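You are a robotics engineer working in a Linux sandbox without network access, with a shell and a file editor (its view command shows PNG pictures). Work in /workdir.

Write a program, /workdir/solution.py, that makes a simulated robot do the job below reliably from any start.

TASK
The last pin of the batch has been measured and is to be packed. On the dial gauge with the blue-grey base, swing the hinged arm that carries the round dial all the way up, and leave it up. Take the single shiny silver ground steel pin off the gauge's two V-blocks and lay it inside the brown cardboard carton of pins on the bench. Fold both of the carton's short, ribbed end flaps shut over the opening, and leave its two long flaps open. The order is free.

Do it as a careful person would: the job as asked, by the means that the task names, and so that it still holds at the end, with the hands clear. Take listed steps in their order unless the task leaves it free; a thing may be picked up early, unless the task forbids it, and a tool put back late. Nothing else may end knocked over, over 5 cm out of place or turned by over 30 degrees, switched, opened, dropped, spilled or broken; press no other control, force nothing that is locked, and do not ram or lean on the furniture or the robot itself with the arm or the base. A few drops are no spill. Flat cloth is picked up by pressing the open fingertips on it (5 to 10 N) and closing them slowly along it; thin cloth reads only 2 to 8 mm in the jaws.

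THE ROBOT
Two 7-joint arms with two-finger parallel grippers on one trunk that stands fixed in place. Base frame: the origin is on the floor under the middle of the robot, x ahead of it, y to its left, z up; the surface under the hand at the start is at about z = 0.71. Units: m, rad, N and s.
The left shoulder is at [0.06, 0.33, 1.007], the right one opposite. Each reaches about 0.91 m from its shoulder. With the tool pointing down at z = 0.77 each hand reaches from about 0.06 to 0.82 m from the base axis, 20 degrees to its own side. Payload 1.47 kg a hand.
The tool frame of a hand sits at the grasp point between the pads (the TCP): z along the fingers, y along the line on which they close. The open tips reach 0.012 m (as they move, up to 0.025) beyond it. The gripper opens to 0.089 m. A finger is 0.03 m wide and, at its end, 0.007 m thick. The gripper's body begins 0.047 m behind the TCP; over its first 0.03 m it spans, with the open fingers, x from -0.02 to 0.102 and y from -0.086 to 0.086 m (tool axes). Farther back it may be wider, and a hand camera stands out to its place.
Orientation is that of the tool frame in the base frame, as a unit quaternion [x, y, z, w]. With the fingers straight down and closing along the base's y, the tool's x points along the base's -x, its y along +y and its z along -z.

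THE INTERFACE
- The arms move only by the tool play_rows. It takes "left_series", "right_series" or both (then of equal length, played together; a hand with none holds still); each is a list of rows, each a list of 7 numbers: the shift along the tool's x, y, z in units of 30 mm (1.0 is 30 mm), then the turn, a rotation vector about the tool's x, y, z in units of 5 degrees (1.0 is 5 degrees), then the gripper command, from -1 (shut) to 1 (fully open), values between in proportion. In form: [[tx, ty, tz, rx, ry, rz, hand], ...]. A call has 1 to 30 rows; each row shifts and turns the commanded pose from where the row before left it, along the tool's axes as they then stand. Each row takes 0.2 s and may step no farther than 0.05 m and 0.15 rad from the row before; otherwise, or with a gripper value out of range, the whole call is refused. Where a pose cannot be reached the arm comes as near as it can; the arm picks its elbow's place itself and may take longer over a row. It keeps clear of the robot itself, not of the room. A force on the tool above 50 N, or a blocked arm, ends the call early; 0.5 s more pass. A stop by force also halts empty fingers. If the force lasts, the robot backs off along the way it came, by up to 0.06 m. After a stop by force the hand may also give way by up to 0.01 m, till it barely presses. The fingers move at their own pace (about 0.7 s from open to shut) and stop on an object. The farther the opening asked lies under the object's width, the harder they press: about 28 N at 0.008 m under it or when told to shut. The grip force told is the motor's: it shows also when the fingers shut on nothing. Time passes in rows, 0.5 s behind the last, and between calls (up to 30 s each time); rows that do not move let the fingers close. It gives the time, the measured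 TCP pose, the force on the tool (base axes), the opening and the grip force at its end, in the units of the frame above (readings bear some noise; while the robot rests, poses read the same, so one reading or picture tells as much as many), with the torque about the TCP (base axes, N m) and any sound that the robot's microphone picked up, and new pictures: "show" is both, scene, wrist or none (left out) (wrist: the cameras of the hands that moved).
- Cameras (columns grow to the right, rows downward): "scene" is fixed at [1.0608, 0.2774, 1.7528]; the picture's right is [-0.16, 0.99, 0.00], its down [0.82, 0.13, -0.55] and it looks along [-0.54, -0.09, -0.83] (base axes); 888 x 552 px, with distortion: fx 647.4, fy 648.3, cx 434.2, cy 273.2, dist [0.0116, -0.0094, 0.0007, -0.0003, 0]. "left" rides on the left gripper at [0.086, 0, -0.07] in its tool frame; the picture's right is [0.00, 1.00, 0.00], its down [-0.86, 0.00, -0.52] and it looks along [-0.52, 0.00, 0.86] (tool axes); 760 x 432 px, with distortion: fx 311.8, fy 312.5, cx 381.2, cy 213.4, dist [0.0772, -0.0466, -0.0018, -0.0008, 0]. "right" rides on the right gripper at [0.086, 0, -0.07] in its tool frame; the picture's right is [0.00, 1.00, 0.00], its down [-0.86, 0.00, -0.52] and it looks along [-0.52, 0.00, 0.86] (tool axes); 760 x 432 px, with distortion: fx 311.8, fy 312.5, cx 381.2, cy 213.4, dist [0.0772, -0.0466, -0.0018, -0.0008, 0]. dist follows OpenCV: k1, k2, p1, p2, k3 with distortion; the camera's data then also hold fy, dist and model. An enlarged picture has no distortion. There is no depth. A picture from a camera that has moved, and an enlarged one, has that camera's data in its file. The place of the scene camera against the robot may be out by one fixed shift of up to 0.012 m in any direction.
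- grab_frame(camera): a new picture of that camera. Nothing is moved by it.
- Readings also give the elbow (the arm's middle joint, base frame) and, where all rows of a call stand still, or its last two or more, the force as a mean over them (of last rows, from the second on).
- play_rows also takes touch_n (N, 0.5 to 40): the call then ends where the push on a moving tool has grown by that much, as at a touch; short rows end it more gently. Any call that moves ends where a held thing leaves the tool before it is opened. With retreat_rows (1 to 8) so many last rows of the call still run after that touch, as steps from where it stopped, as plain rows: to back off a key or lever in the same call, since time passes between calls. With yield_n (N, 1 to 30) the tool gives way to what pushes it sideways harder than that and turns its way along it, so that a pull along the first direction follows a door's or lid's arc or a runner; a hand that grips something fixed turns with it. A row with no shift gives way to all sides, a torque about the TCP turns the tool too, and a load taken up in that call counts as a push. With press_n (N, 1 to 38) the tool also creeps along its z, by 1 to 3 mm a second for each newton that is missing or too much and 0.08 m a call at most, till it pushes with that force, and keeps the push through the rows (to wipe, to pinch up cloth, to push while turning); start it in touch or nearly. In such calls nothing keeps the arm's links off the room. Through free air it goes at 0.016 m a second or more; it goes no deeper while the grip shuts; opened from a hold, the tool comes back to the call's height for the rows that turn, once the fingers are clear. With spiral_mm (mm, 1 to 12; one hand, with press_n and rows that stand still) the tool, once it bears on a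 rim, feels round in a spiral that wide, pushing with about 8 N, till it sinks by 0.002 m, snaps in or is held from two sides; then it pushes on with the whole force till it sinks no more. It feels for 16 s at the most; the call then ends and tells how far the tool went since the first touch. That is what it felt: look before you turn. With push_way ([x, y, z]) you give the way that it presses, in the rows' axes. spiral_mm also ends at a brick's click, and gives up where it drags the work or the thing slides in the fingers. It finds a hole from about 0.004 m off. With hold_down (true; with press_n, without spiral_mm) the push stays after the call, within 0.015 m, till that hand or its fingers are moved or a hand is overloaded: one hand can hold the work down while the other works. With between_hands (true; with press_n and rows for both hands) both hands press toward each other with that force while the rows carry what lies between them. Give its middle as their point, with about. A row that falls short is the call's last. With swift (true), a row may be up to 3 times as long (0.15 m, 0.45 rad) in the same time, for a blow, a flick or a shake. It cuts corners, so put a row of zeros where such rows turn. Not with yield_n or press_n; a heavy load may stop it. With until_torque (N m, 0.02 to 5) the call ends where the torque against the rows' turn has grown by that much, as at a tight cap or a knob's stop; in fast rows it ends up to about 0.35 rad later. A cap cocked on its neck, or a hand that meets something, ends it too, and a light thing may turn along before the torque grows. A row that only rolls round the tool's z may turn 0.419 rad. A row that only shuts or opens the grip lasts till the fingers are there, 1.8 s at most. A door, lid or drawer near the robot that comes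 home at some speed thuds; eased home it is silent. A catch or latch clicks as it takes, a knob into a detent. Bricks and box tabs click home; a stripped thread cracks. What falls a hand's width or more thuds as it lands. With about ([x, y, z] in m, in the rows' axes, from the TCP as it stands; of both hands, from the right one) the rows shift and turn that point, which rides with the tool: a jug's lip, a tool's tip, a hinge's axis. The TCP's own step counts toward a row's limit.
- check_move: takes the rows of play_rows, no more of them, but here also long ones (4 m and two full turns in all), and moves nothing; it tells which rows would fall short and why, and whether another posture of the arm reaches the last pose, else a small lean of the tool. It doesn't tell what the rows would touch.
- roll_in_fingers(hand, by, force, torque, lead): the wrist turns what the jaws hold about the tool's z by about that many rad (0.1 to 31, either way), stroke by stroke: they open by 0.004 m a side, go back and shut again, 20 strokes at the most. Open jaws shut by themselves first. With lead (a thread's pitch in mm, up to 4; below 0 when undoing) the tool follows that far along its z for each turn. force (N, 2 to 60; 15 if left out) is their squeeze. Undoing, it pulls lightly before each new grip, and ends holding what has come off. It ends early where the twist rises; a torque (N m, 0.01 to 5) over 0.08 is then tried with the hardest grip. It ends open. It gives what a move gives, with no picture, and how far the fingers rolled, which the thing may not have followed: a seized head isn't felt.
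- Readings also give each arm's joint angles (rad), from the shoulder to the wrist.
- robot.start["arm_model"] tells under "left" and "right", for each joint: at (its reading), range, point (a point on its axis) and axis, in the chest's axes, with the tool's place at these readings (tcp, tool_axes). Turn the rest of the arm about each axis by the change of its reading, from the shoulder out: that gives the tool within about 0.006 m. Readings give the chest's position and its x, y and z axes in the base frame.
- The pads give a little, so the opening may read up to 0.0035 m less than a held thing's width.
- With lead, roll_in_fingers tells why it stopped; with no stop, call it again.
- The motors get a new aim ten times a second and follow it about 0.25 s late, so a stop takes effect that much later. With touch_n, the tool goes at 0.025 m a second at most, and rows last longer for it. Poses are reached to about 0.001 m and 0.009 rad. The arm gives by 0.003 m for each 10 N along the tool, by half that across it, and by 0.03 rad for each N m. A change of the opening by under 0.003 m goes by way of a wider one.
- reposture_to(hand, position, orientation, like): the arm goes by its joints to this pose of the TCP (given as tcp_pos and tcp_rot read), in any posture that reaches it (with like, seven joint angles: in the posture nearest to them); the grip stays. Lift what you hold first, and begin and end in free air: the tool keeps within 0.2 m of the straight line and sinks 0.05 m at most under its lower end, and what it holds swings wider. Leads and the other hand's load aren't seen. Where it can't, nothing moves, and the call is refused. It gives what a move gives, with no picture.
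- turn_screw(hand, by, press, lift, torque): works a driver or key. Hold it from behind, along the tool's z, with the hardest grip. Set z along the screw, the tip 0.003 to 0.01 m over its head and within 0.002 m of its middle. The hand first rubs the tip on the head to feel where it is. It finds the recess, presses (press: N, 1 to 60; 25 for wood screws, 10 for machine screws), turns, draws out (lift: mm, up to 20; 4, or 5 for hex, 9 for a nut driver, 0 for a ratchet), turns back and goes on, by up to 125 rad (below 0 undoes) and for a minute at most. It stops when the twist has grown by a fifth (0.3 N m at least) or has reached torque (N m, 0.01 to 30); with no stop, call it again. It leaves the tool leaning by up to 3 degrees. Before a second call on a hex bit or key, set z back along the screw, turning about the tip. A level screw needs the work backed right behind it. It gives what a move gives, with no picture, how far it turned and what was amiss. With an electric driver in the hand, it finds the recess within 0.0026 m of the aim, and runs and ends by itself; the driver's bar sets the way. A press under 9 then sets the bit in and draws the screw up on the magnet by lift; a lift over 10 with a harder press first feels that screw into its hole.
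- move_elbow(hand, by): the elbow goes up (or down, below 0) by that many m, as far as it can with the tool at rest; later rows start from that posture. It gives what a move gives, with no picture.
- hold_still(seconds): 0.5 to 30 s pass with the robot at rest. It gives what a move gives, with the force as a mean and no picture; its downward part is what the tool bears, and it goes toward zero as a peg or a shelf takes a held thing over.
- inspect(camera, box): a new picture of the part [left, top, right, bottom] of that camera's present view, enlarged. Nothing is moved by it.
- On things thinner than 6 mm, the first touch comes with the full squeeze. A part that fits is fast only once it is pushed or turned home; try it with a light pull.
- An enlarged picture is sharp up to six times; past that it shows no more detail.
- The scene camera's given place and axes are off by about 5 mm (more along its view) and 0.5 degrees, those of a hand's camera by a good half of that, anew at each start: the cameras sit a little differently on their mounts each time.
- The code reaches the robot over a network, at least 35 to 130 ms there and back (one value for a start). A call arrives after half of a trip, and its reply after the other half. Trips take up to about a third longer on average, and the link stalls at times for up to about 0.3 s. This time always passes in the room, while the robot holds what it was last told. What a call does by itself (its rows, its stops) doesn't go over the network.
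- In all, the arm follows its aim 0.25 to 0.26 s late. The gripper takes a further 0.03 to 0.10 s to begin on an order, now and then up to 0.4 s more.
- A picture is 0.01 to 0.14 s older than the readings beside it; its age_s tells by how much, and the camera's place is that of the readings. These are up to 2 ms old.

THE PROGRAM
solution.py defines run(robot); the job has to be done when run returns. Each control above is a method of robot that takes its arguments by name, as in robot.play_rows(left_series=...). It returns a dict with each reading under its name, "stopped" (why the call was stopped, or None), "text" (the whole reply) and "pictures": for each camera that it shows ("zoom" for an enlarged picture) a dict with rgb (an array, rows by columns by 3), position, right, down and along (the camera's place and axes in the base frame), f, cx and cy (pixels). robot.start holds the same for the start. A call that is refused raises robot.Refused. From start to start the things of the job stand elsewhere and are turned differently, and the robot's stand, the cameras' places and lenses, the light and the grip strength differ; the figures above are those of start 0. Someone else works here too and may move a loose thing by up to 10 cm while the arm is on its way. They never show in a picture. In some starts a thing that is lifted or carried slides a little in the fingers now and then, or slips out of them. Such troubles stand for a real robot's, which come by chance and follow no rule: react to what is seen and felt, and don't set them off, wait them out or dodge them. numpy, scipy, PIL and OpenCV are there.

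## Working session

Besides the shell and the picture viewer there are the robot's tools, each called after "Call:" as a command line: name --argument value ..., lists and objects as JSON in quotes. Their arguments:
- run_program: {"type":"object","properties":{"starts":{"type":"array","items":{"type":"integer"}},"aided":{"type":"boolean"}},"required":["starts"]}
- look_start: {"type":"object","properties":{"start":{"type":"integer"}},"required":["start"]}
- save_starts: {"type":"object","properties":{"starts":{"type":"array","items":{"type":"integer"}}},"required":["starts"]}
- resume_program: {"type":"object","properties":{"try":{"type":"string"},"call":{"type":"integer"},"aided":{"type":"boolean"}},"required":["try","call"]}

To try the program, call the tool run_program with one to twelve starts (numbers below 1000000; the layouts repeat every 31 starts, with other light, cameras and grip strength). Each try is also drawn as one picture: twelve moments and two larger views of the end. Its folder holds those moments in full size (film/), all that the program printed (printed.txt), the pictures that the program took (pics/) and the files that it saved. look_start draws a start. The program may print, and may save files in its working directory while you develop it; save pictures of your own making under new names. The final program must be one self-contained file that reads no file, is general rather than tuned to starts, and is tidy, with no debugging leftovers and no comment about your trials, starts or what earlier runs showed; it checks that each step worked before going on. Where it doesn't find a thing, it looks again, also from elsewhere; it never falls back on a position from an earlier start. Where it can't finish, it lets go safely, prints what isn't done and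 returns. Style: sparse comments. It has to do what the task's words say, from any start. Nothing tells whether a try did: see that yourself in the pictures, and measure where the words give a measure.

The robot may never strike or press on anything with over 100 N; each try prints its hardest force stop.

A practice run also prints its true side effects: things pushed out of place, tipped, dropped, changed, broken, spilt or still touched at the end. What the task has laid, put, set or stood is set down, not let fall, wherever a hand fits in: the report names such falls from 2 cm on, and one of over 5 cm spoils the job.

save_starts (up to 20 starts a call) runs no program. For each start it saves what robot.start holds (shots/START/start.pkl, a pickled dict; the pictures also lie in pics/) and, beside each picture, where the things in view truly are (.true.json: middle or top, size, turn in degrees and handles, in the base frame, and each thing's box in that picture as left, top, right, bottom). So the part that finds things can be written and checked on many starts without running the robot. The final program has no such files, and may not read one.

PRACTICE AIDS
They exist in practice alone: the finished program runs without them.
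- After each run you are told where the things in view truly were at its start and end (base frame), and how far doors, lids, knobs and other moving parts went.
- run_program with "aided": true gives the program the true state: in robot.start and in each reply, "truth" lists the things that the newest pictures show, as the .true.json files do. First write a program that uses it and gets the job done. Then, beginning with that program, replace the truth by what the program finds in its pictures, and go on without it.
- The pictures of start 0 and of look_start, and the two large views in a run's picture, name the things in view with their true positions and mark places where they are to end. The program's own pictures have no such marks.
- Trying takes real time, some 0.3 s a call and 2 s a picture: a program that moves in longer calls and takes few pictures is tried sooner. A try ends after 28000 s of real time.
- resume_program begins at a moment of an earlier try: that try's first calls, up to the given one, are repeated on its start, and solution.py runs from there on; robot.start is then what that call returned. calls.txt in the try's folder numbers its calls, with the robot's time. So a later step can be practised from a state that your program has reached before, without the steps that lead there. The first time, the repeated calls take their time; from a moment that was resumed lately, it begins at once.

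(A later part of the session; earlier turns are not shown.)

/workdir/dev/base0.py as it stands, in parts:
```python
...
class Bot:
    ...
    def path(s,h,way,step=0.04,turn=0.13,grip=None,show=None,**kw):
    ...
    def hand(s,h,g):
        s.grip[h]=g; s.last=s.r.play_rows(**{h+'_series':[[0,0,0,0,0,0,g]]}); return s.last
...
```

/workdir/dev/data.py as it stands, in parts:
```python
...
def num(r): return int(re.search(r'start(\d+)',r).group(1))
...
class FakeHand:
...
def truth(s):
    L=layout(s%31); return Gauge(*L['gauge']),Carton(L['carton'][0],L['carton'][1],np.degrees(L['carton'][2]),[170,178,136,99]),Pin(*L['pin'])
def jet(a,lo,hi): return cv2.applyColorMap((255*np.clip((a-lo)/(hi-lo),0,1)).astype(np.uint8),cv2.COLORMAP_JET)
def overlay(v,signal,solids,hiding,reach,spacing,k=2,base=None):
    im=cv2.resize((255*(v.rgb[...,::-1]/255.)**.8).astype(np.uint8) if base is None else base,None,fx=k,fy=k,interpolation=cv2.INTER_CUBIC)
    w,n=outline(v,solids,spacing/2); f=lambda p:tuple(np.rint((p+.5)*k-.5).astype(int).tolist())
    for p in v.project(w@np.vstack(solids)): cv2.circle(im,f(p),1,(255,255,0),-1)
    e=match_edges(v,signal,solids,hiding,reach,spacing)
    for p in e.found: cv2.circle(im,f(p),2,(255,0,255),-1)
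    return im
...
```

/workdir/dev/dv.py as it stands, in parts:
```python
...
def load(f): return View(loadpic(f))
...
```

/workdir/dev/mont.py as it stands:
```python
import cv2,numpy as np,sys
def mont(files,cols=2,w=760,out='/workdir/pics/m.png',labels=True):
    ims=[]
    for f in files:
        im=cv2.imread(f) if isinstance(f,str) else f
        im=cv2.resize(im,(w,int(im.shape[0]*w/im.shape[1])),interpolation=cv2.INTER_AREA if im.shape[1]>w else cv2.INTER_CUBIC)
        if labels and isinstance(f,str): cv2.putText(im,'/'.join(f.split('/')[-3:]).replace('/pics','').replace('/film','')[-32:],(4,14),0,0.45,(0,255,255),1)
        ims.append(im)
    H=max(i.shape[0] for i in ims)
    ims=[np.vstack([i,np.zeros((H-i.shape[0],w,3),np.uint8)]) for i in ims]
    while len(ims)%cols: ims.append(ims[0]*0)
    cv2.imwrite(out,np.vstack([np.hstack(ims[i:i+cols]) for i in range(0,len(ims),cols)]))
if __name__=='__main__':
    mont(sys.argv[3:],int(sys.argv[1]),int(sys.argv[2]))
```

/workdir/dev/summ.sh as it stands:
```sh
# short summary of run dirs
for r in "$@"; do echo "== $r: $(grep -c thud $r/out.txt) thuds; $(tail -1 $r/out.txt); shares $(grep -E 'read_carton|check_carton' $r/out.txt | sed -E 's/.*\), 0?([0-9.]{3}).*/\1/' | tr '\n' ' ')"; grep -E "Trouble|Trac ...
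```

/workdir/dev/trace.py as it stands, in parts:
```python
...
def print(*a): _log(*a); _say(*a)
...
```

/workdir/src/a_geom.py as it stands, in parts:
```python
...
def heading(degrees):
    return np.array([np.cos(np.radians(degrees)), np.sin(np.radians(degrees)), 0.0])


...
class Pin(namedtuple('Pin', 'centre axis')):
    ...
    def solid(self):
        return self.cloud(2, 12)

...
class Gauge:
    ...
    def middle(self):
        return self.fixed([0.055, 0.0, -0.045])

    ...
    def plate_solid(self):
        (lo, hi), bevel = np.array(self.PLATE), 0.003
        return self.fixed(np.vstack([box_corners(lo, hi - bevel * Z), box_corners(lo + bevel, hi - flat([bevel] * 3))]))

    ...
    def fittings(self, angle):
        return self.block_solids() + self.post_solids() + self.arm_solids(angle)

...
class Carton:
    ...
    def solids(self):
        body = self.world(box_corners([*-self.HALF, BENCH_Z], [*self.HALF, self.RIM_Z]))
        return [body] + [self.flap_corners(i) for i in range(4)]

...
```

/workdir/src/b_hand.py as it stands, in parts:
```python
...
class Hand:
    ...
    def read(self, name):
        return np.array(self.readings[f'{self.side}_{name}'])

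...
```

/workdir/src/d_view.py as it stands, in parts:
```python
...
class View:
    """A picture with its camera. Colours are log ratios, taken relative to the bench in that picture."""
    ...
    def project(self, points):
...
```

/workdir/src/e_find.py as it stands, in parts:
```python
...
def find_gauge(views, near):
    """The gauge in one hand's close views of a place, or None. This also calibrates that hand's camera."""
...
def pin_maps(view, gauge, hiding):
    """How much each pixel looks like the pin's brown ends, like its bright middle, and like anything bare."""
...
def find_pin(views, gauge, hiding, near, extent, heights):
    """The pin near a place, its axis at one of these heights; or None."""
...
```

```bash
cd /workdir; sh dev/summ.sh runs/011*  | grep "=="; sed -n 4,60p runs/011_start74/out.txt | cut -c1-190; echo; sed -n 5,32p runs/011_start67/out.txt | cut -c1-190
```

```text
== runs/011_start64: 1 thuds; time [249.5] cpu 15; shares .90 .83 1.0 .89 .90 .91 .85 .87 
== runs/011_start65: 1 thuds; time [241.5] cpu 23; shares .75 .77 .95 .74 .94 .75 .87 .73 
== runs/011_start67: 2 thuds; time [270.7] cpu 22; shares .82 .79 .97 .79 .92 .83 .82 .82 
== runs/011_start68: 1 thuds; time [437.9] cpu 23; shares .91 .90 .91 .91 .90 .84 .98 .85 .84 .90 .82 .84 .90 .84 .84 .88 .84 .84 .87 .84 .84 .86 .86 
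== runs/011_start69: 0 thuds; time [273.1] cpu 22; shares .87 .84 .88 .89 .87 .91 .85 .86 
== runs/011_start70: 0 thuds; time [227.2] cpu 16; shares .81 .82 .92 .83 .83 .90 .92 .91 
== runs/011_start73: 2 thuds; time [263.8] cpu 18; shares .96 .93 .94 .95 .86 .91 .82 .91 
== runs/011_start74: 0 thuds; time [287.6] cpu 47; shares .96 
== runs/011_start75: 1 thuds; time [237.7] cpu 18; shares .85 .78 .97 .86 .90 .85 .95 .88 
== runs/011_start76: 1 thuds; time [264.9] cpu 16; shares .94 .86 .94 .93 .82 .95 .93 .95 .95 .91 .94 
== runs/011_start77: 1 thuds; time [230.5] cpu 18; shares .81 .77 .96 .79 .92 .85 .86 .79 
== runs/011_start83: 1 thuds; time [534.2] cpu 61; shares .91 .90 .91 .80 .91 .91 .96 .87 .93 
    flap_angle -> 177.000
  read_carton -> (Carton([  0.5484  -0.0627 453.1926] [171. 176. 135.  98.]), 0.961)
gauge_guesses -> (Gauge([0.576 0.466 0.   ]), Gauge([   0.728    0.466 -180.   ]), Gauge([  0.64    0.602 -90.   ]))
look_at_gauge @5
    gauge_guesses -> (Gauge([0.57  0.468 0.   ]), Gauge([  0.72    0.465 177.   ]), Gauge([ 0.642  0.336 87.   ]))
    arm_is_up -> False
  find_gauge -> Gauge([ 0.5677  0.469  -0.1065])
  arm_is_up -> False
  find_pin -> Pin([0.7046 0.4689 0.738 ] yaw 90.0 tilt 0.0)
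plan_grasp -> Grasp(left w0.022 strokes 3 held [ 0.    -0.     0.022] score -0.0025)
plan_grasp -> Grasp(left w0.034 strokes 0 held [-0.   -0.    0.02] score 0.0168)
plan_swing -> Swing(left 0.044)
swing @12
look_at_gauge @21
    gauge_guesses -> (Gauge([0.5707 0.4679 0.    ]), Gauge([  0.7207   0.4649 177.    ]), Gauge([ 0.6427  0.3359 87.    ]))
    arm_is_up -> False
  find_gauge -> Gauge([ 0.5686  0.4689 -0.0964])
  arm_is_up -> False
  find_pin -> Pin([0.7045 0.4685 0.738 ] yaw 90.1 tilt -0.0)
Trouble: the gauge arm is not seen to be up.
back_off @29
plan_swing -> Swing(left 0.044)
swing @31
look_at_gauge @40
    gauge_guesses -> (Gauge([0.5716 0.4678 0.    ]), Gauge([  0.7216   0.4648 177.    ]), Gauge([ 0.6436  0.3358 87.    ]))
    arm_is_up -> False
  find_gauge -> Gauge([ 0.5683  0.4689 -0.1432])
  arm_is_up -> False
  find_pin -> Pin([0.7043 0.4687 0.738 ] yaw 90.1 tilt -0.0)
Trouble: the gauge arm is not seen to be up.
back_off @48
plan_swing -> Swing(left 0.044)
swing @50
look_at_gauge @59
    gauge_guesses -> (Gauge([0.5713 0.4677 0.    ]), Gauge([  0.7213   0.4647 177.    ]), Gauge([ 0.6433  0.3357 87.    ]))
    arm_is_up -> False
  find_gauge -> Gauge([ 0.5684  0.469  -0.1113])
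  arm_is_up -> False
  find_pin -> Pin([0.7045 0.4687 0.738 ] yaw 90.0 tilt -0.0)
Trouble: the gauge arm is not seen to be up.
pick @67
  plan_grasp -> None
Trouble: there is no room to grip the pin.
back_off @67
search_pin @69
  find_pin -> Pin([0.7042 0.4688 0.738 ] yaw 89.9 tilt -0.0)
pick @75
  plan_grasp -> None
Trouble: there is no room to grip the pin.
back_off @75
search_pin @77
  find_pin -> Pin([0.7043 0.469  0.738 ] yaw 89.9 tilt -0.0)
pick @83
  plan_grasp -> None
Trouble: there is no room to grip the pin.
back_off @83
search_pin @85

  read_carton -> (Carton([  0.4898  -0.0731 269.7798] [173. 177. 135. 100.]), 0.829)
gauge_guesses -> (Gauge([0.52  0.466 0.   ]), Gauge([   0.672    0.466 -180.   ]), Gauge([   0.584    0.602 -100.   ]))
look_at_gauge @5
    gauge_guesses -> (Gauge([0.526 0.471 0.   ]), Gauge([  0.676   0.468 177.   ]), Gauge([ 0.592  0.336 90.   ]))
    arm_is_up -> False
  find_gauge -> Gauge([ 0.5199  0.4703 -0.0395])
  arm_is_up -> False
  find_pin -> Pin([0.6561 0.4703 0.738 ] yaw 90.0 tilt 0.0)
plan_grasp -> None
plan_grasp -> Grasp(left w0.034 strokes 0 held [0.   0.   0.02] score 0.0168)
plan_swing -> Swing(left 0.044)
swing @12
look_at_gauge @21
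    gauge_guesses -> (Gauge([0.5349 0.4693 0.    ]), Gauge([   0.6849    0.4693 -180.    ]))
    arm_is_up -> False
  find_gauge -> Gauge([0.5359 0.4702 0.0025])
  arm_is_up -> False
  find_pin -> Pin([0.6562 0.4701 0.738 ] yaw 90.0 tilt 0.0)
Trouble: the gauge arm is not seen to be up.
back_off @29
plan_swing -> Swing(left 0.044)
swing @31
  ! @38 t86.0 stopped in row 5 (left hand): the force on the tool changed by as much as was asked; the c [] at [0.5076, 0.4697, 0.9382] w 0.0218
look_at_gauge @40
    gauge_guesses -> (Gauge([0.5359 0.4692 0.    ]), Gauge([  0.6859   0.4662 177.    ]), Gauge([   0.6139    0.5982 -108.    ]))
    arm_is_up -> True
  find_gauge -> Gauge([0.5357 0.4703 0.0182])
  arm_is_up -> True
```

```bash
cd /workdir/dev; cat > rec.py <<'E'
from data import *
def recs(pat='0[1-9][0-9]_*'): return sorted(os.path.dirname(f) for f in glob.glob(f'/workdir/runs/{pat}/rec.pkl'))
def shots(r):
    """list of dict(i, side, pose, width, pic, stage) for every picture of a traced run"""
    st,REC=pickle.load(open(r+'/rec.pkl','rb')); R=dict(st); out=[]
    marks=[(int(m.group(2)),m.group(1)) for m in re.finditer(r'(\w+) @(\d+)',open(r+'/out.txt').read())]
    for i,(n,k,rep) in enumerate(REC):
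        if n=='grab_frame':
            s=k['camera']; e=dict(i=i,side=s,pic=rep['pictures'][s],stage=[m for m in marks if m[0]<=i][-1])
            if s!='scene': e.update(pose=(np.array(R[s+'_tcp_pos']),Rotation.from_quat(R[s+'_tcp_rot']).as_matrix()),width=R[s+'_gripper_width'])
            out.append(e)
        else: R.update(rep)
    return out
def stages(r,name):
    G={}
    for e in shots(r):
        if e['stage'][1]==name: G.setdefault(e['stage'][0],[]).append(e)
    return list(G.values())
def views_of(G,fix=None):
    h=FakeHand(G[0]['pose'],G[0]['width'],fix); V=[]
    for e in G:
        h._p=e['pose']; v=View(e['pic'],h); v.rgb=e['pic']['rgb']; V.append(v)
    return V
def crop(im,uv,w,h,k=1):
    u,v=(uv*k).astype(int); u=int(np.clip(u,w*k//2,im.shape[1]-w*k//2)); v=int(np.clip(v,h*k//2,im.shape[0]-h*k//2))
    return im[v-h*k//2:v+h*k//2,u-w*k//2:u+w*k//2]
E
cat > t.py <<'E'
from rec import *
ims=[]
for r in ('/workdir/runs/011_start74','/workdir/runs/011_start67'):
    g,c,p=truth(num(r)); V=views_of(stages(r,'look_at_gauge')[0]); G=find_gauge(V,g.middle()); print(G.pose-g.pose,V[0].hand.camera_fix)
    for v in V: ims.append(crop(overlay(v,v.paintwork,[G.plate_solid()],G.fittings(0),4,.004),v.project(g.middle()),260,240,2))
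    for v in V: ims.append(crop(cv2.resize(jet(v.paintwork,0,1),None,fx=2,fy=2),v.project(g.middle()),260,240,2))
mont(ims,6,300)
mont(ims[:6],3,520)
E
python3 t.py
```

```text
[-0.0009 -0.0011 -0.0271] [ 0.0005 -0.0008  0.001   0.0057  0.0004  0.    ]
[-0.0151  0.0003 -0.0396] [ 0.0047  0.0025 -0.0029 -0.0013  0.0021  0.0003]
```

View /workdir/pics/m.png

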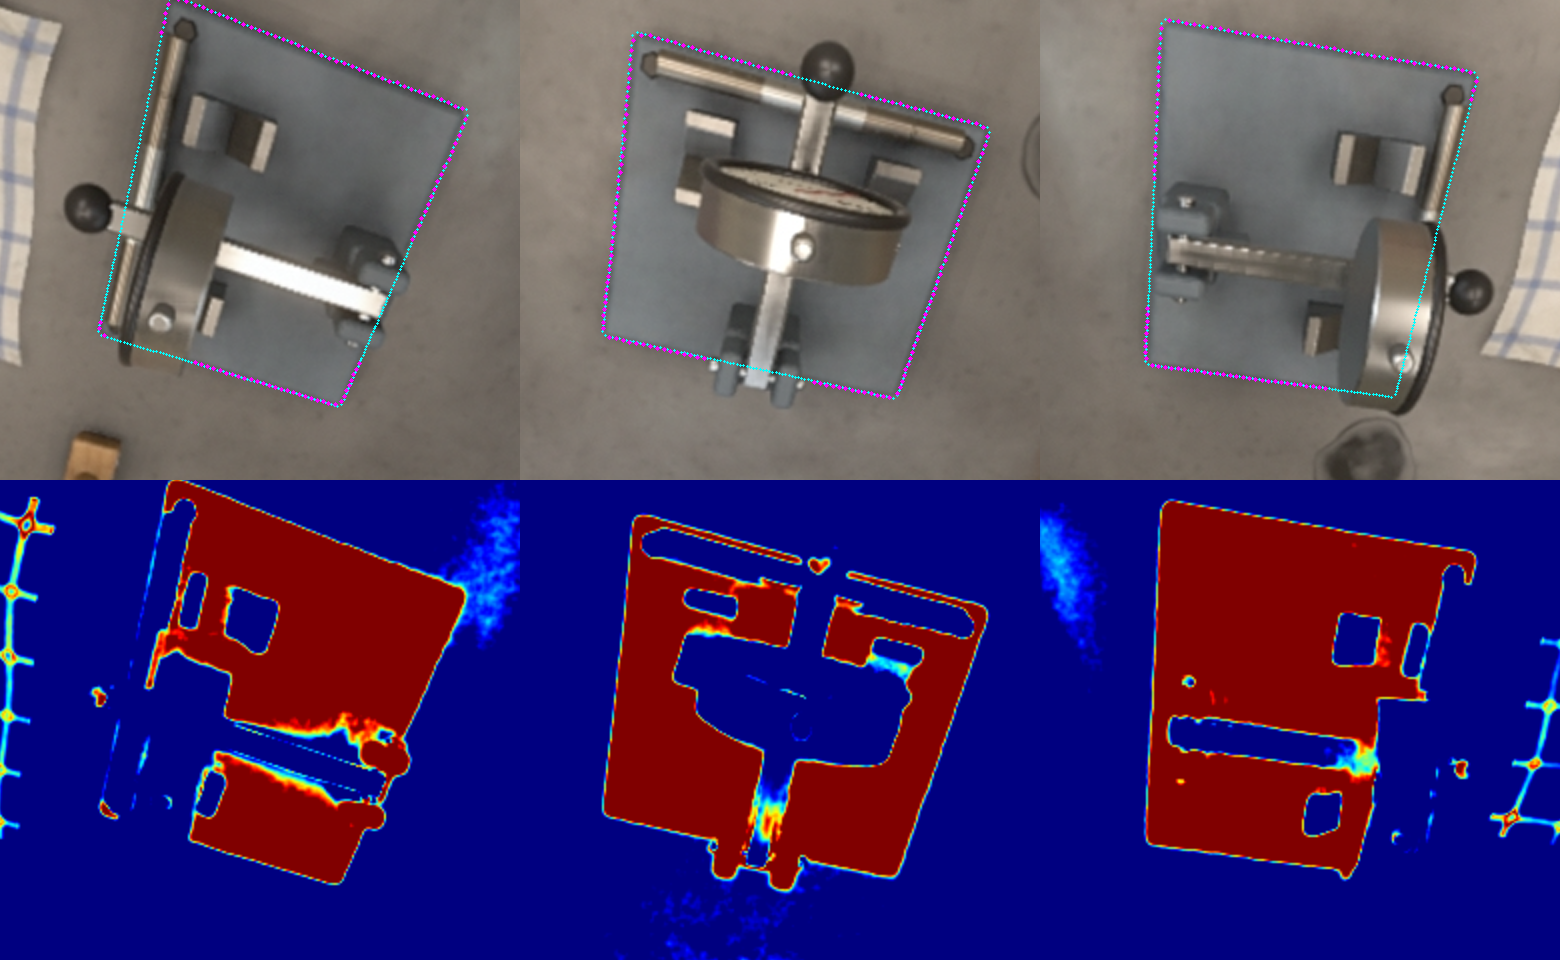

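```bash
cd /workdir; for s in 64 69 83; do echo == $s; grep -E "find_pin|Trouble|plan_grasp|set_down|lower|find_gauge" runs/011_start$s/out.txt | cut -c1-150; done; for s in 68 76; do echo == $s;  grep -E "flap_angle|read_carton|Trouble|plan_fold|^  !" runs/011_start$s/out.txt | cut -c1-150 | sed -n 8,28p; done
```

```text
== 64
  find_gauge -> Gauge([ 0.5842  0.3701 -0.1618])
  find_pin -> Pin([0.6117 0.3649 0.802 ] yaw 92.3 tilt 0.0)
  plan_grasp -> Grasp(left w0.022 strokes 0 held [0.036 0.    0.016] score 0.0072)
  find_pin -> None
Trouble: the pin is not where it was.
  find_pin -> Pin([0.6115 0.3651 0.802 ] yaw 92.3 tilt 0.0)
  plan_grasp -> Grasp(left w0.022 strokes 0 held [ 0.036 -0.     0.016] score 0.0069)
  find_pin -> None
lower @40
  find_gauge -> Gauge([ 0.5838  0.3703 -0.1942])
  find_gauge -> Gauge([ 0.5838  0.3701 -0.184 ])
== 69
  find_gauge -> Gauge([0.634  0.3691 0.4392])
  find_pin -> Pin([0.6727 0.3381 0.738 ] yaw 82.1 tilt -0.0)
plan_grasp -> Grasp(left w0.034 strokes 2 held [-0.012  0.     0.02 ] score 0.0119)
plan_grasp -> Grasp(left w0.034 strokes 2 held [-0.    0.    0.02] score 0.0131)
  find_gauge -> Gauge([0.6337 0.369  0.4455])
  find_pin -> Pin([0.6724 0.3382 0.738 ] yaw 82.3 tilt -0.0)
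  plan_grasp -> Grasp(left w0.034 strokes 2 held [0.   0.   0.02] score 0.0131)
  find_pin -> None
Trouble: the pin is not where it was.
  find_pin -> Pin([0.6719 0.3383 0.738 ] yaw 82.2 tilt 0.0)
  plan_grasp -> Grasp(left w0.034 strokes 2 held [-0.   -0.    0.02] score 0.0131)
  find_pin -> None
lower @64
  find_gauge -> Gauge([0.6337 0.3688 0.4803])
== 83
  find_gauge -> Gauge([ 0.7338  0.4699 -0.1057])
  find_pin -> Pin([0.765  0.4469 0.738 ] yaw 80.4 tilt 0.0)
plan_grasp -> Grasp(left w0.034 strokes 2 held [0.012 0.    0.02 ] score 0.0077)
plan_grasp -> Grasp(left w0.034 strokes 2 held [-0.   -0.    0.02] score 0.0085)
  find_gauge -> Gauge([ 0.7343  0.47   -0.1151])
  find_pin -> Pin([0.7652 0.4467 0.738 ] yaw 80.4 tilt 0.0)
  plan_grasp -> Grasp(left w0.034 strokes 2 held [ 0.   -0.    0.02] score 0.0085)
  find_pin -> None
Trouble: the pin is not where it was.
  find_pin -> Pin([0.7651 0.447  0.738 ] yaw 80.3 tilt 0.0)
  plan_grasp -> Grasp(left w0.034 strokes 2 held [-0.   -0.    0.02] score 0.0085)
  find_pin -> None
set_down @60
  lower @64
  find_pin -> Pin([0.7073 0.17   0.716 ] yaw -0.2 tilt 0.0)
  plan_grasp -> Grasp(left w0.034 strokes 0 held [ 0.03 -0.    0.02] score 0.0131)
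  find_pin -> None
Trouble: the pin is not where it was.
  find_pin -> Pin([0.7071 0.1699 0.716 ] yaw -0.2 tilt -0.0)
  plan_grasp -> Grasp(left w0.034 strokes 0 held [-0.    0.    0.02] score 0.0130)
  find_pin -> None
set_down @101
  lower @105
  find_pin -> Pin([0.7087 0.1701 0.716 ] yaw -0.2 tilt 0.0)
  plan_grasp -> Grasp(left w0.034 strokes 0 held [0.024 0.    0.02 ] score 0.0151)
  find_pin -> None
set_down @129
  lower @133
  find_pin -> Pin([0.6838 0.1956 0.716 ] yaw -0.3 tilt -0.0)
  plan_grasp -> Grasp(left w0.034 strokes 0 held [0.03 0.   0.02] score 0.0131)
  find_pin -> None
Trouble: the pin is not where it was.
  find_pin -> Pin([0.684  0.1956 0.716 ] yaw -0.3 tilt -0.0)
  plan_grasp -> Grasp(left w0.034 strokes 0 held [0.03 0.   0.02] score 0.0131)
  find_pin -> None
lower @174
  find_gauge -> Gauge([ 0.7336  0.4699 -0.1151])
== 68
    flap_angle -> 177.000
  read_carton -> (Carton([ 0.4333 -0.0668 92.0863] [172. 177. 134. 100.]), 0.914)
plan_fold -> Fold(0, 'right', 0)
  ! @72 t163.9 stopped in row 18 (right hand): the force on the tool changed by as much as was asked; the [] at [0.4361, -0.1381, 0.8435] w 0.0001
    flap_angle -> 18.000
    flap_angle -> 180.000
  read_carton -> (Carton([ 0.4323 -0.0685 92.2459] [ 18. 178. 135.  99.]), 0.848)
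plan_fold -> Fold(1, 'left', 0)
  ! @91 t214.3 stopped in row 20 (left hand): the force on the tool changed by as much as was asked; the  ['heard: thud'] at [0.4295, 0.0027, 0.8435] 
    flap_angle -> 21.000
    flap_angle -> 0.000
  read_carton -> (Carton([ 0.433  -0.0674 92.3628] [ 18.   0. 137.  97.]), 0.856)
Trouble: a short flap is still open.
    flap_angle -> 24.000
    flap_angle -> 0.000
  read_carton -> (Carton([ 0.4321 -0.067  92.1244] [ 18.   0. 138.  97.]), 0.843)
plan_fold -> Fold(0, 'left', 0)
  ! @113 t255.0 stopped in row 19 (left hand): the force on the tool changed by as much as was asked; the  [] at [0.4353, -0.1379, 0.8433] w 0.0
    flap_angle -> 21.000
    flap_angle -> 0.000
  read_carton -> (Carton([ 0.4322 -0.0669 92.1183] [ 21.  -0. 138.  97.]), 0.828)
== 76
    flap_angle -> 177.000
  read_carton -> (Carton([  0.4529  -0.1853 467.3225] [171. 177. 135.  99.]), 0.930)
plan_fold -> Fold(0, 'right', 0)
  ! @64 t150.0 stopped in row 17 (right hand): the force on the tool changed by as much as was asked; the [] at [0.4736, -0.2518, 0.8436] w 0.0
    flap_angle -> 3.000
    flap_angle -> 177.000
  read_carton -> (Carton([  0.4505  -0.1851 467.1118] [  0. 177. 136.  97.]), 0.955)
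plan_fold -> Fold(1, 'left', 0)
  ! @83 t199.4 stopped in row 20 (left hand): the force on the tool changed by as much as was asked; the  ['heard: thud'] at [0.4296, -0.1174, 0.8436]
    flap_angle -> 42.000
    flap_angle -> 0.000
  read_carton -> (Carton([  0.4495  -0.1842 467.081 ] [ 42.  -0. 138.  96.]), 0.950)
Trouble: a short flap is still open.
    flap_angle -> 42.000
    flap_angle -> 0.000
  read_carton -> (Carton([  0.4501  -0.1837 467.1559] [ 42.   0. 136.  97.]), 0.952)
plan_fold -> Fold(0, 'right', -30)
  ! @104 t236.0 stopped in row 14 (right hand): the force on the tool changed by as much as was asked; the [] at [0.4712, -0.2502, 0.8436] w 0.0001
    flap_angle -> 6.000
    flap_angle -> 0.000
  read_carton -> (Carton([  0.4503  -0.1841 467.1833] [  0.   0. 137.  97.]), 0.949)
```

```bash
cd /workdir/dev; cat > t.py <<'E'
from rec import *
ims=[]
for r,k in (('011_start64',0),('011_start69',0),('011_start83',0),('011_start83',2),('011_start83',4),('011_start65',0)):
    r='/workdir/runs/'+r
    ims.append(bgr(stages(r,'pick')[k][0]['pic']))
mont(ims,2,760,out='/workdir/pics/m2.png')
ims=[]
for r,k in (('011_start68',4),('011_start76',4)):
    r='/workdir/runs/'+r
    for v in views_of(stages(r,'look_at_carton')[k]):
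        ims+= [np.ascontiguousarray(v.rgb[...,::-1]), jet(v.light,-1.5,1), jet(v.blue,-1,.3)]
mont(ims,3,560)
E
python3 t.py
```

```text
(no output)
```

View /workdir/pics/m2.png

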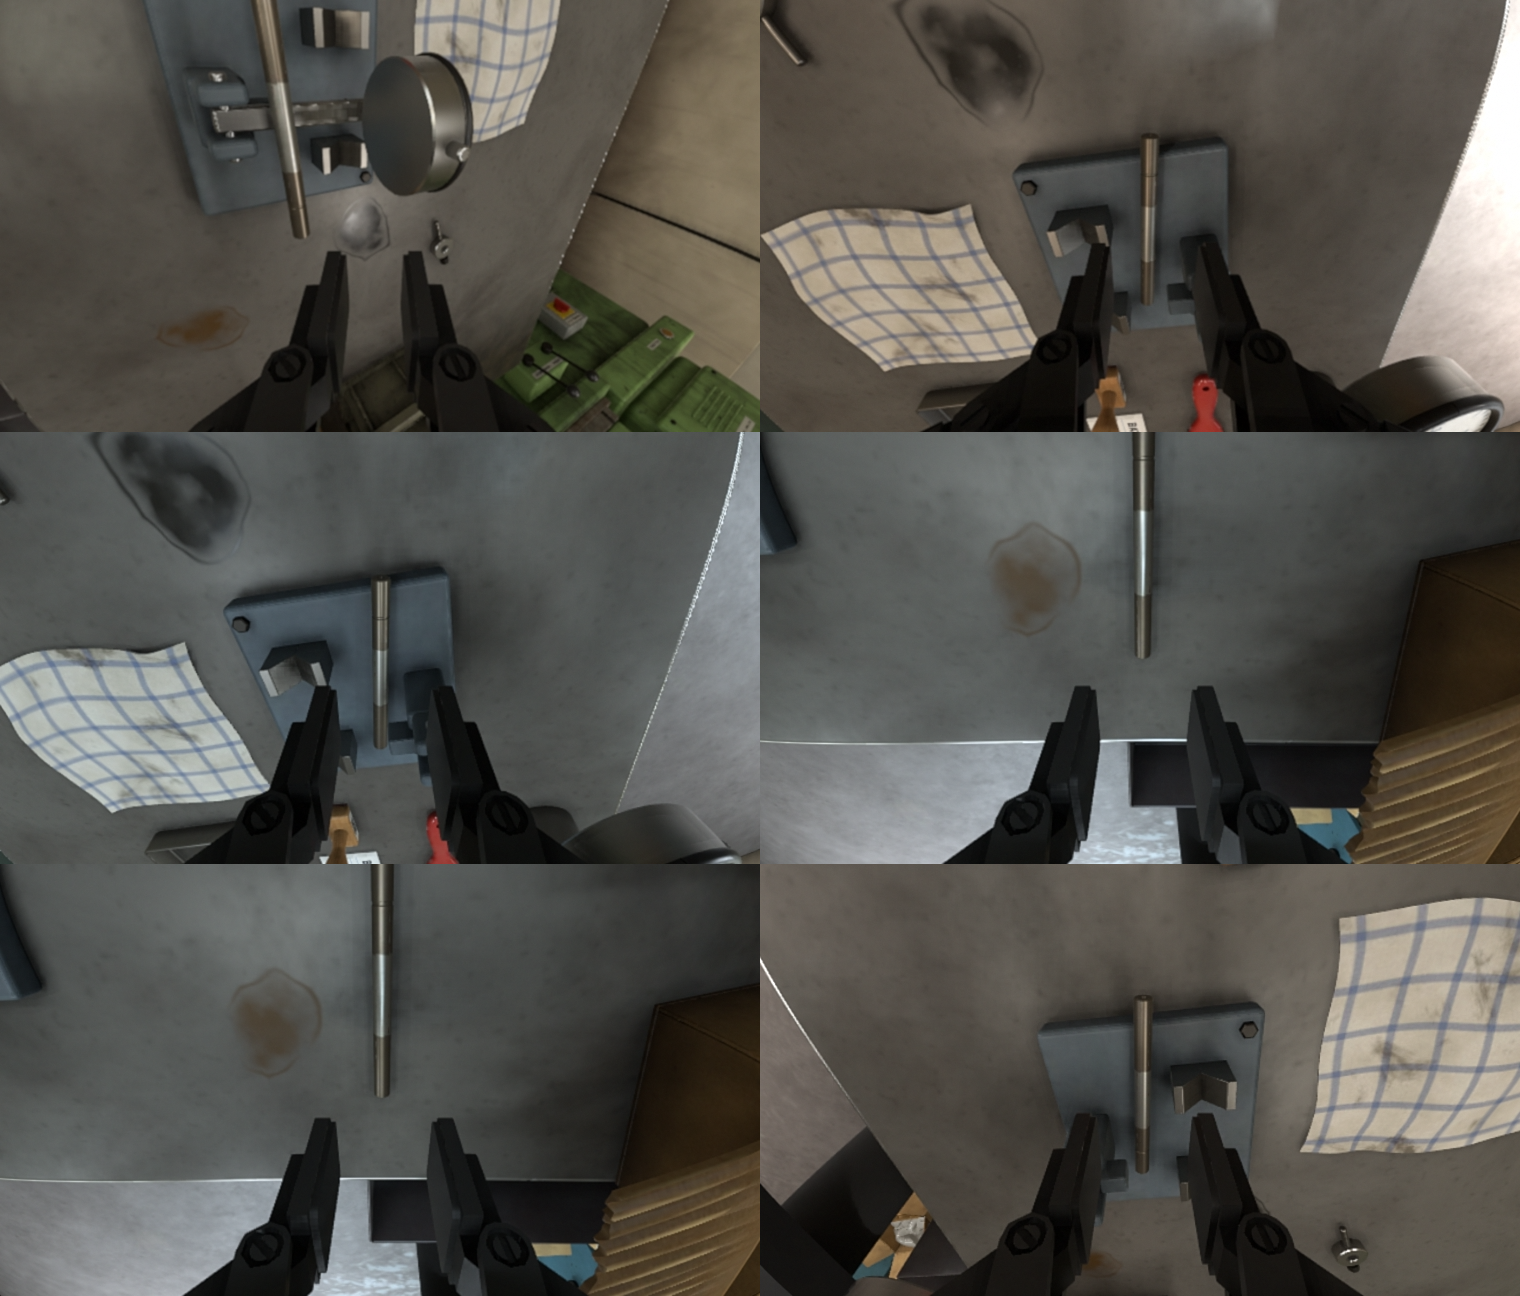

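View /workdir/pics/m.png

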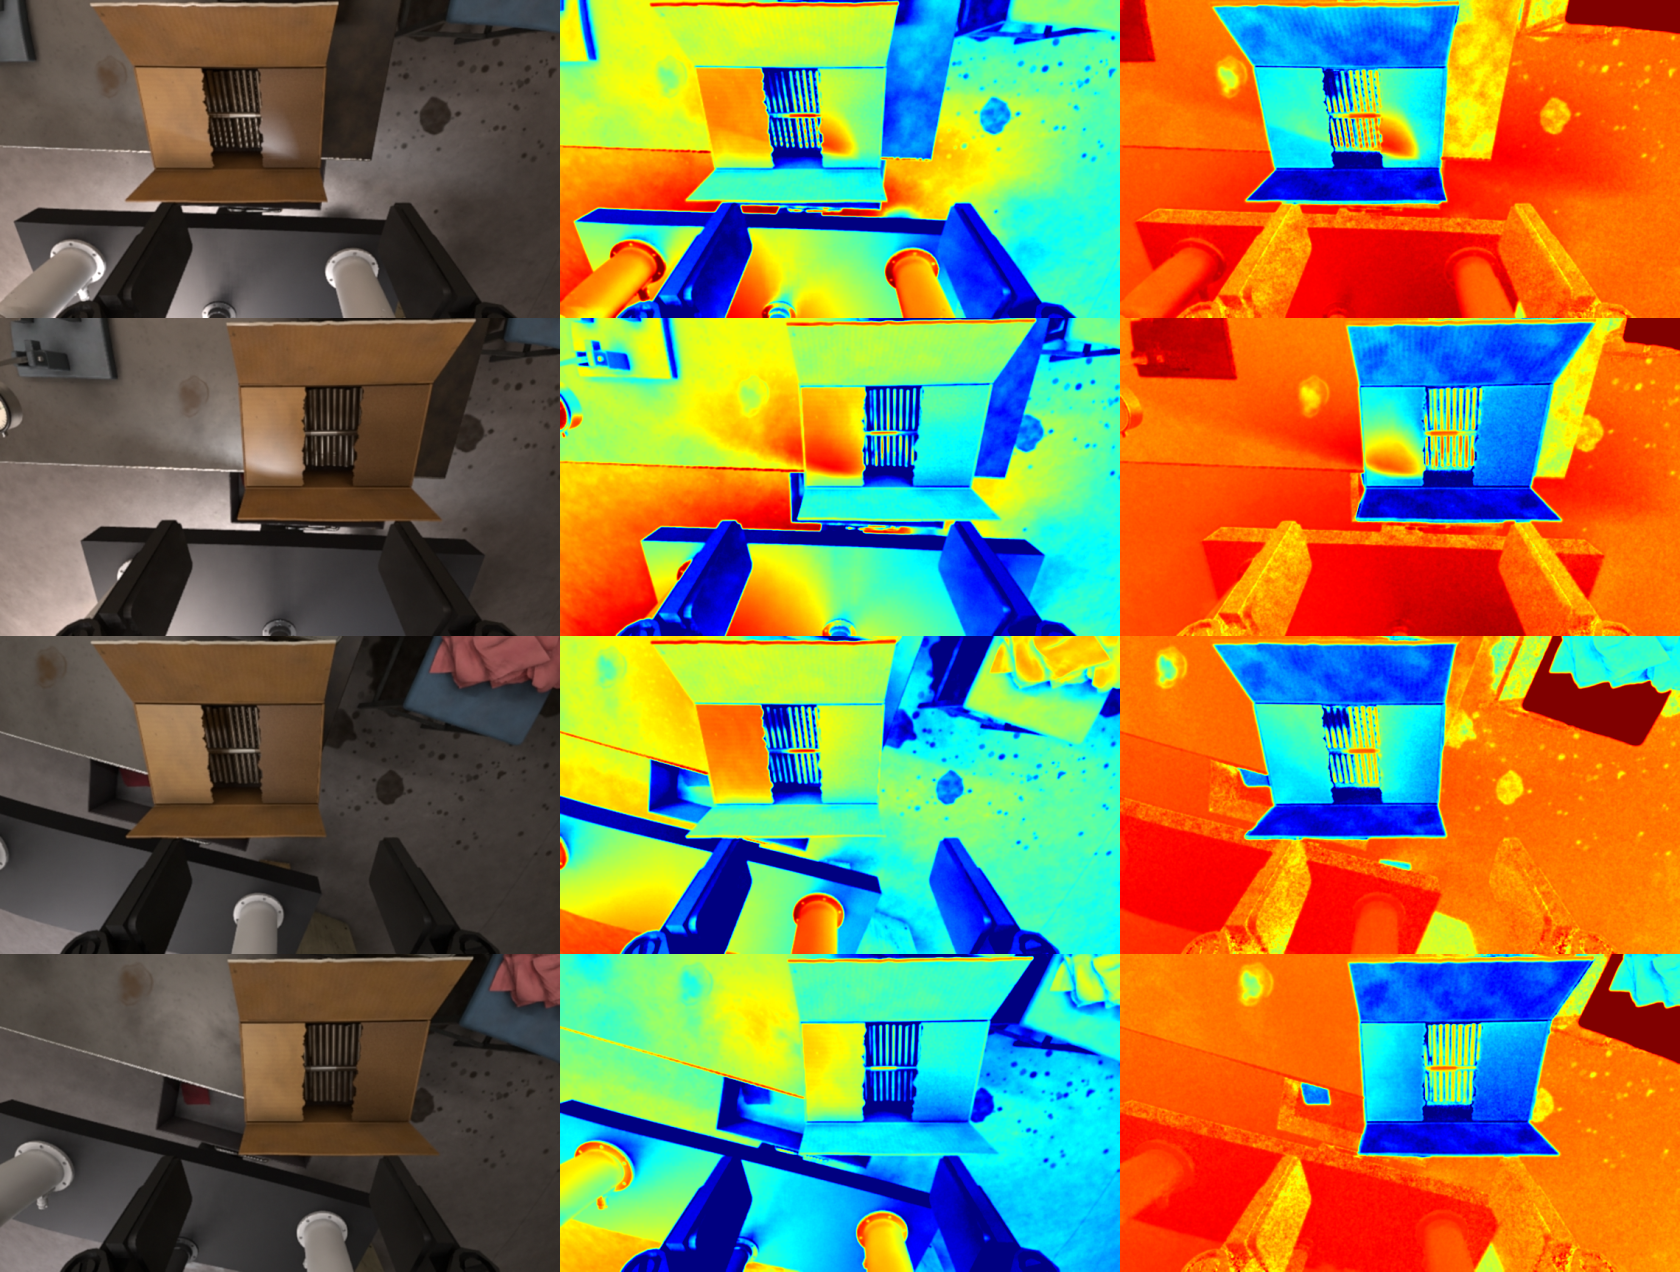

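```bash
cd /workdir/dev; cat > t.py <<'E'
from rec import *
ims=[]
_s=search;_f=fit_edges
def search(*a):
    r=_s(*a); print('   search',np.round(r[0],3)); return r
def fit_edges(*a):
    r=_f(*a); print('   share',round(r.share,2)); return r
for r,k,ang,pos,yaw in (('011_start64',0,0,[0.6117,0.3649,0.802],92.3),('011_start69',0,100,[0.6724,0.3382,0.738],82.3),('011_start83',2,100,[0.7073,0.17,0.716],0),('011_start65',0,100,[0.628, 0.354, 0.738],84)):
    r='/workdir/runs/'+r; g,c,p=truth(num(r)); p=Pin(np.array(pos),heading(yaw))
    v=views_of(stages(r,'pick')[k])[0]; hid=g.fittings(ang)+c.solids()
    print(r,find_pin([v],g,hid,p.centre,.02,[pos[2]]))
    M=pin_maps(v,g,hid)
    ims+=[jet(M[0],-.5,1),jet(M[1],-.5,1),jet(v.blue,-.3,.3)]
mont(ims,3,560)
E
python3 t.py
```

```text
/workdir/runs/011_start64 None
/workdir/runs/011_start69 None
/workdir/runs/011_start83 None
/workdir/runs/011_start65 Pin(centre=array([0.6284, 0.3546, 0.738 ]), axis=array([ 0.1076,  0.9942, -0.    ]))
```

View /workdir/pics/m.png

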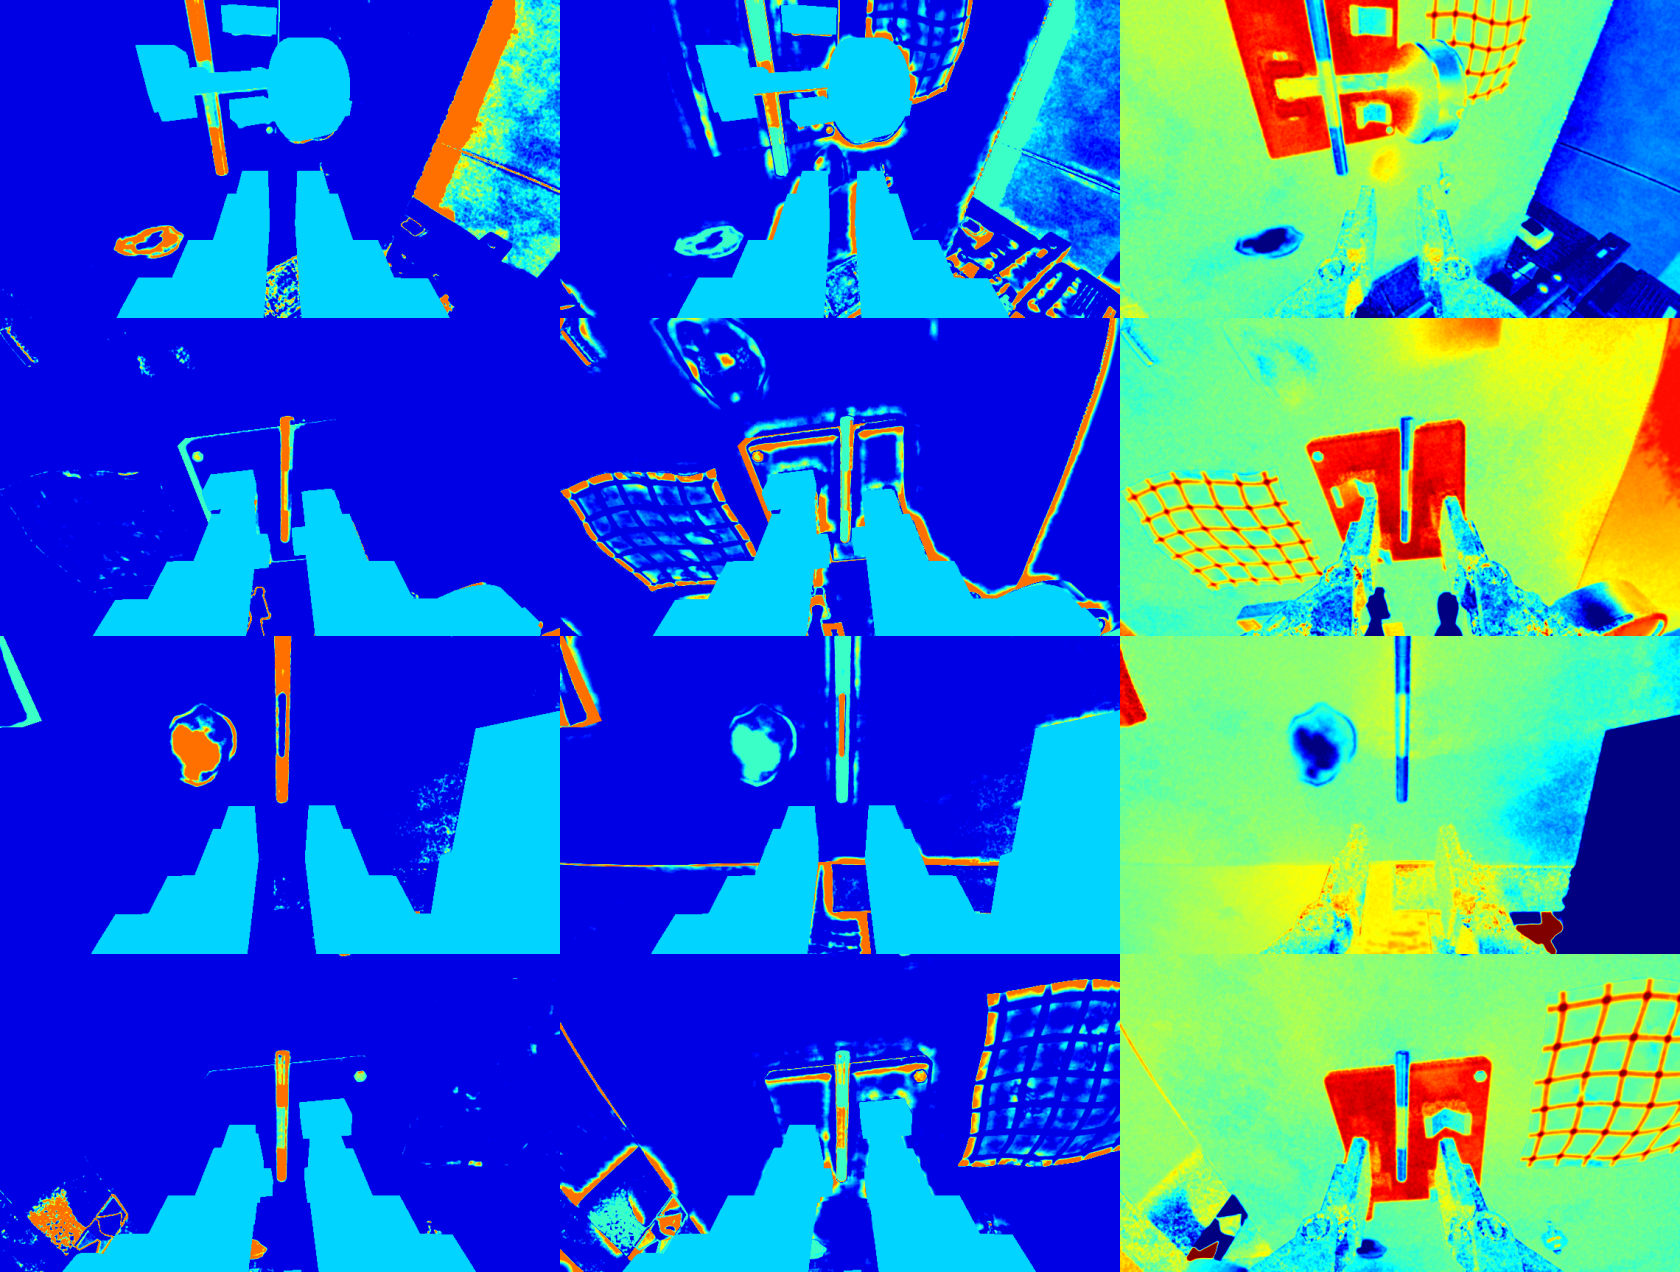

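```bash
cd /workdir/dev; cat > t.py <<'E'
from rec import *
import data
ims=[]
def s2(*a):
    r=search(*a); print('   search',np.round(r[0],3)); return r
def f2(*a):
    r=fit_edges(*a); print('   share',round(r.share,2),r.values,r.camera_fix); return r
data.search=s2; data.fit_edges=f2
for r,k,ang,pos,yaw in (('011_start64',0,0,[0.6117,0.3649,0.802],92.3),('011_start69',0,100,[0.6724,0.3382,0.738],82.3),('011_start83',2,100,[0.7073,0.17,0.716],0),('011_start65',0,100,[0.628, 0.354, 0.738],84)):
    r='/workdir/runs/'+r; g,c,p=truth(num(r)); p=Pin(np.array(pos),heading(yaw))
    V=views_of(stages(r,'look_at_gauge')[0]); data.search=search; data.fit_edges=fit_edges; G=find_gauge(V,g.middle()); data.search=s2; data.fit_edges=f2
    v=views_of(stages(r,'pick')[k],V[0].hand.camera_fix)[0]; hid=G.fittings(ang)+c.solids()
    print(r,find_pin([v],G,hid,p.centre,.02,[pos[2]]),v.hand.camera_fix)
    ims+=[crop(overlay(v,-v.blue/.2,[p.solid()],hid,3,.002,3),v.project(p.centre),140,280,3)]
mont(ims,4,420)
E
python3 t.py
```

```text
   search [ 0.162  0.614  0.367 86.   ]
   share 0.99 [ 0.6127  0.3654  0.802  92.2061  0.    ] None
/workdir/runs/011_start64 None [ 0.0037 -0.0007 -0.0028 -0.0006  0.0037  0.0006]
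   search [ 0.182  0.668  0.32  76.   ]
   share 0.77 [ 0.6704  0.3261  0.738  82.2445  0.    ] None
/workdir/runs/011_start69 None [-0.0049  0.0037 -0.0052  0.0051 -0.0032 -0.0006]
   search [0.191 0.709 0.17  2.   ]
   share 0.97 [ 0.7072  0.1695  0.716  -0.4082 -0.    ] None
/workdir/runs/011_start83 None [-0.0001 -0.0007  0.0054 -0.004  -0.     -0.0014]
   search [ 0.241  0.626  0.35  84.   ]
   share 0.99 [ 0.6272  0.3522  0.738  83.7821  0.    ] None
/workdir/runs/011_start65 Pin(centre=array([0.6272, 0.3522, 0.738 ]), axis=array([0.1083, 0.9941, 0.    ])) [-0.0007  0.0017  0.0024  0.0006 -0.002  -0.0005]
```

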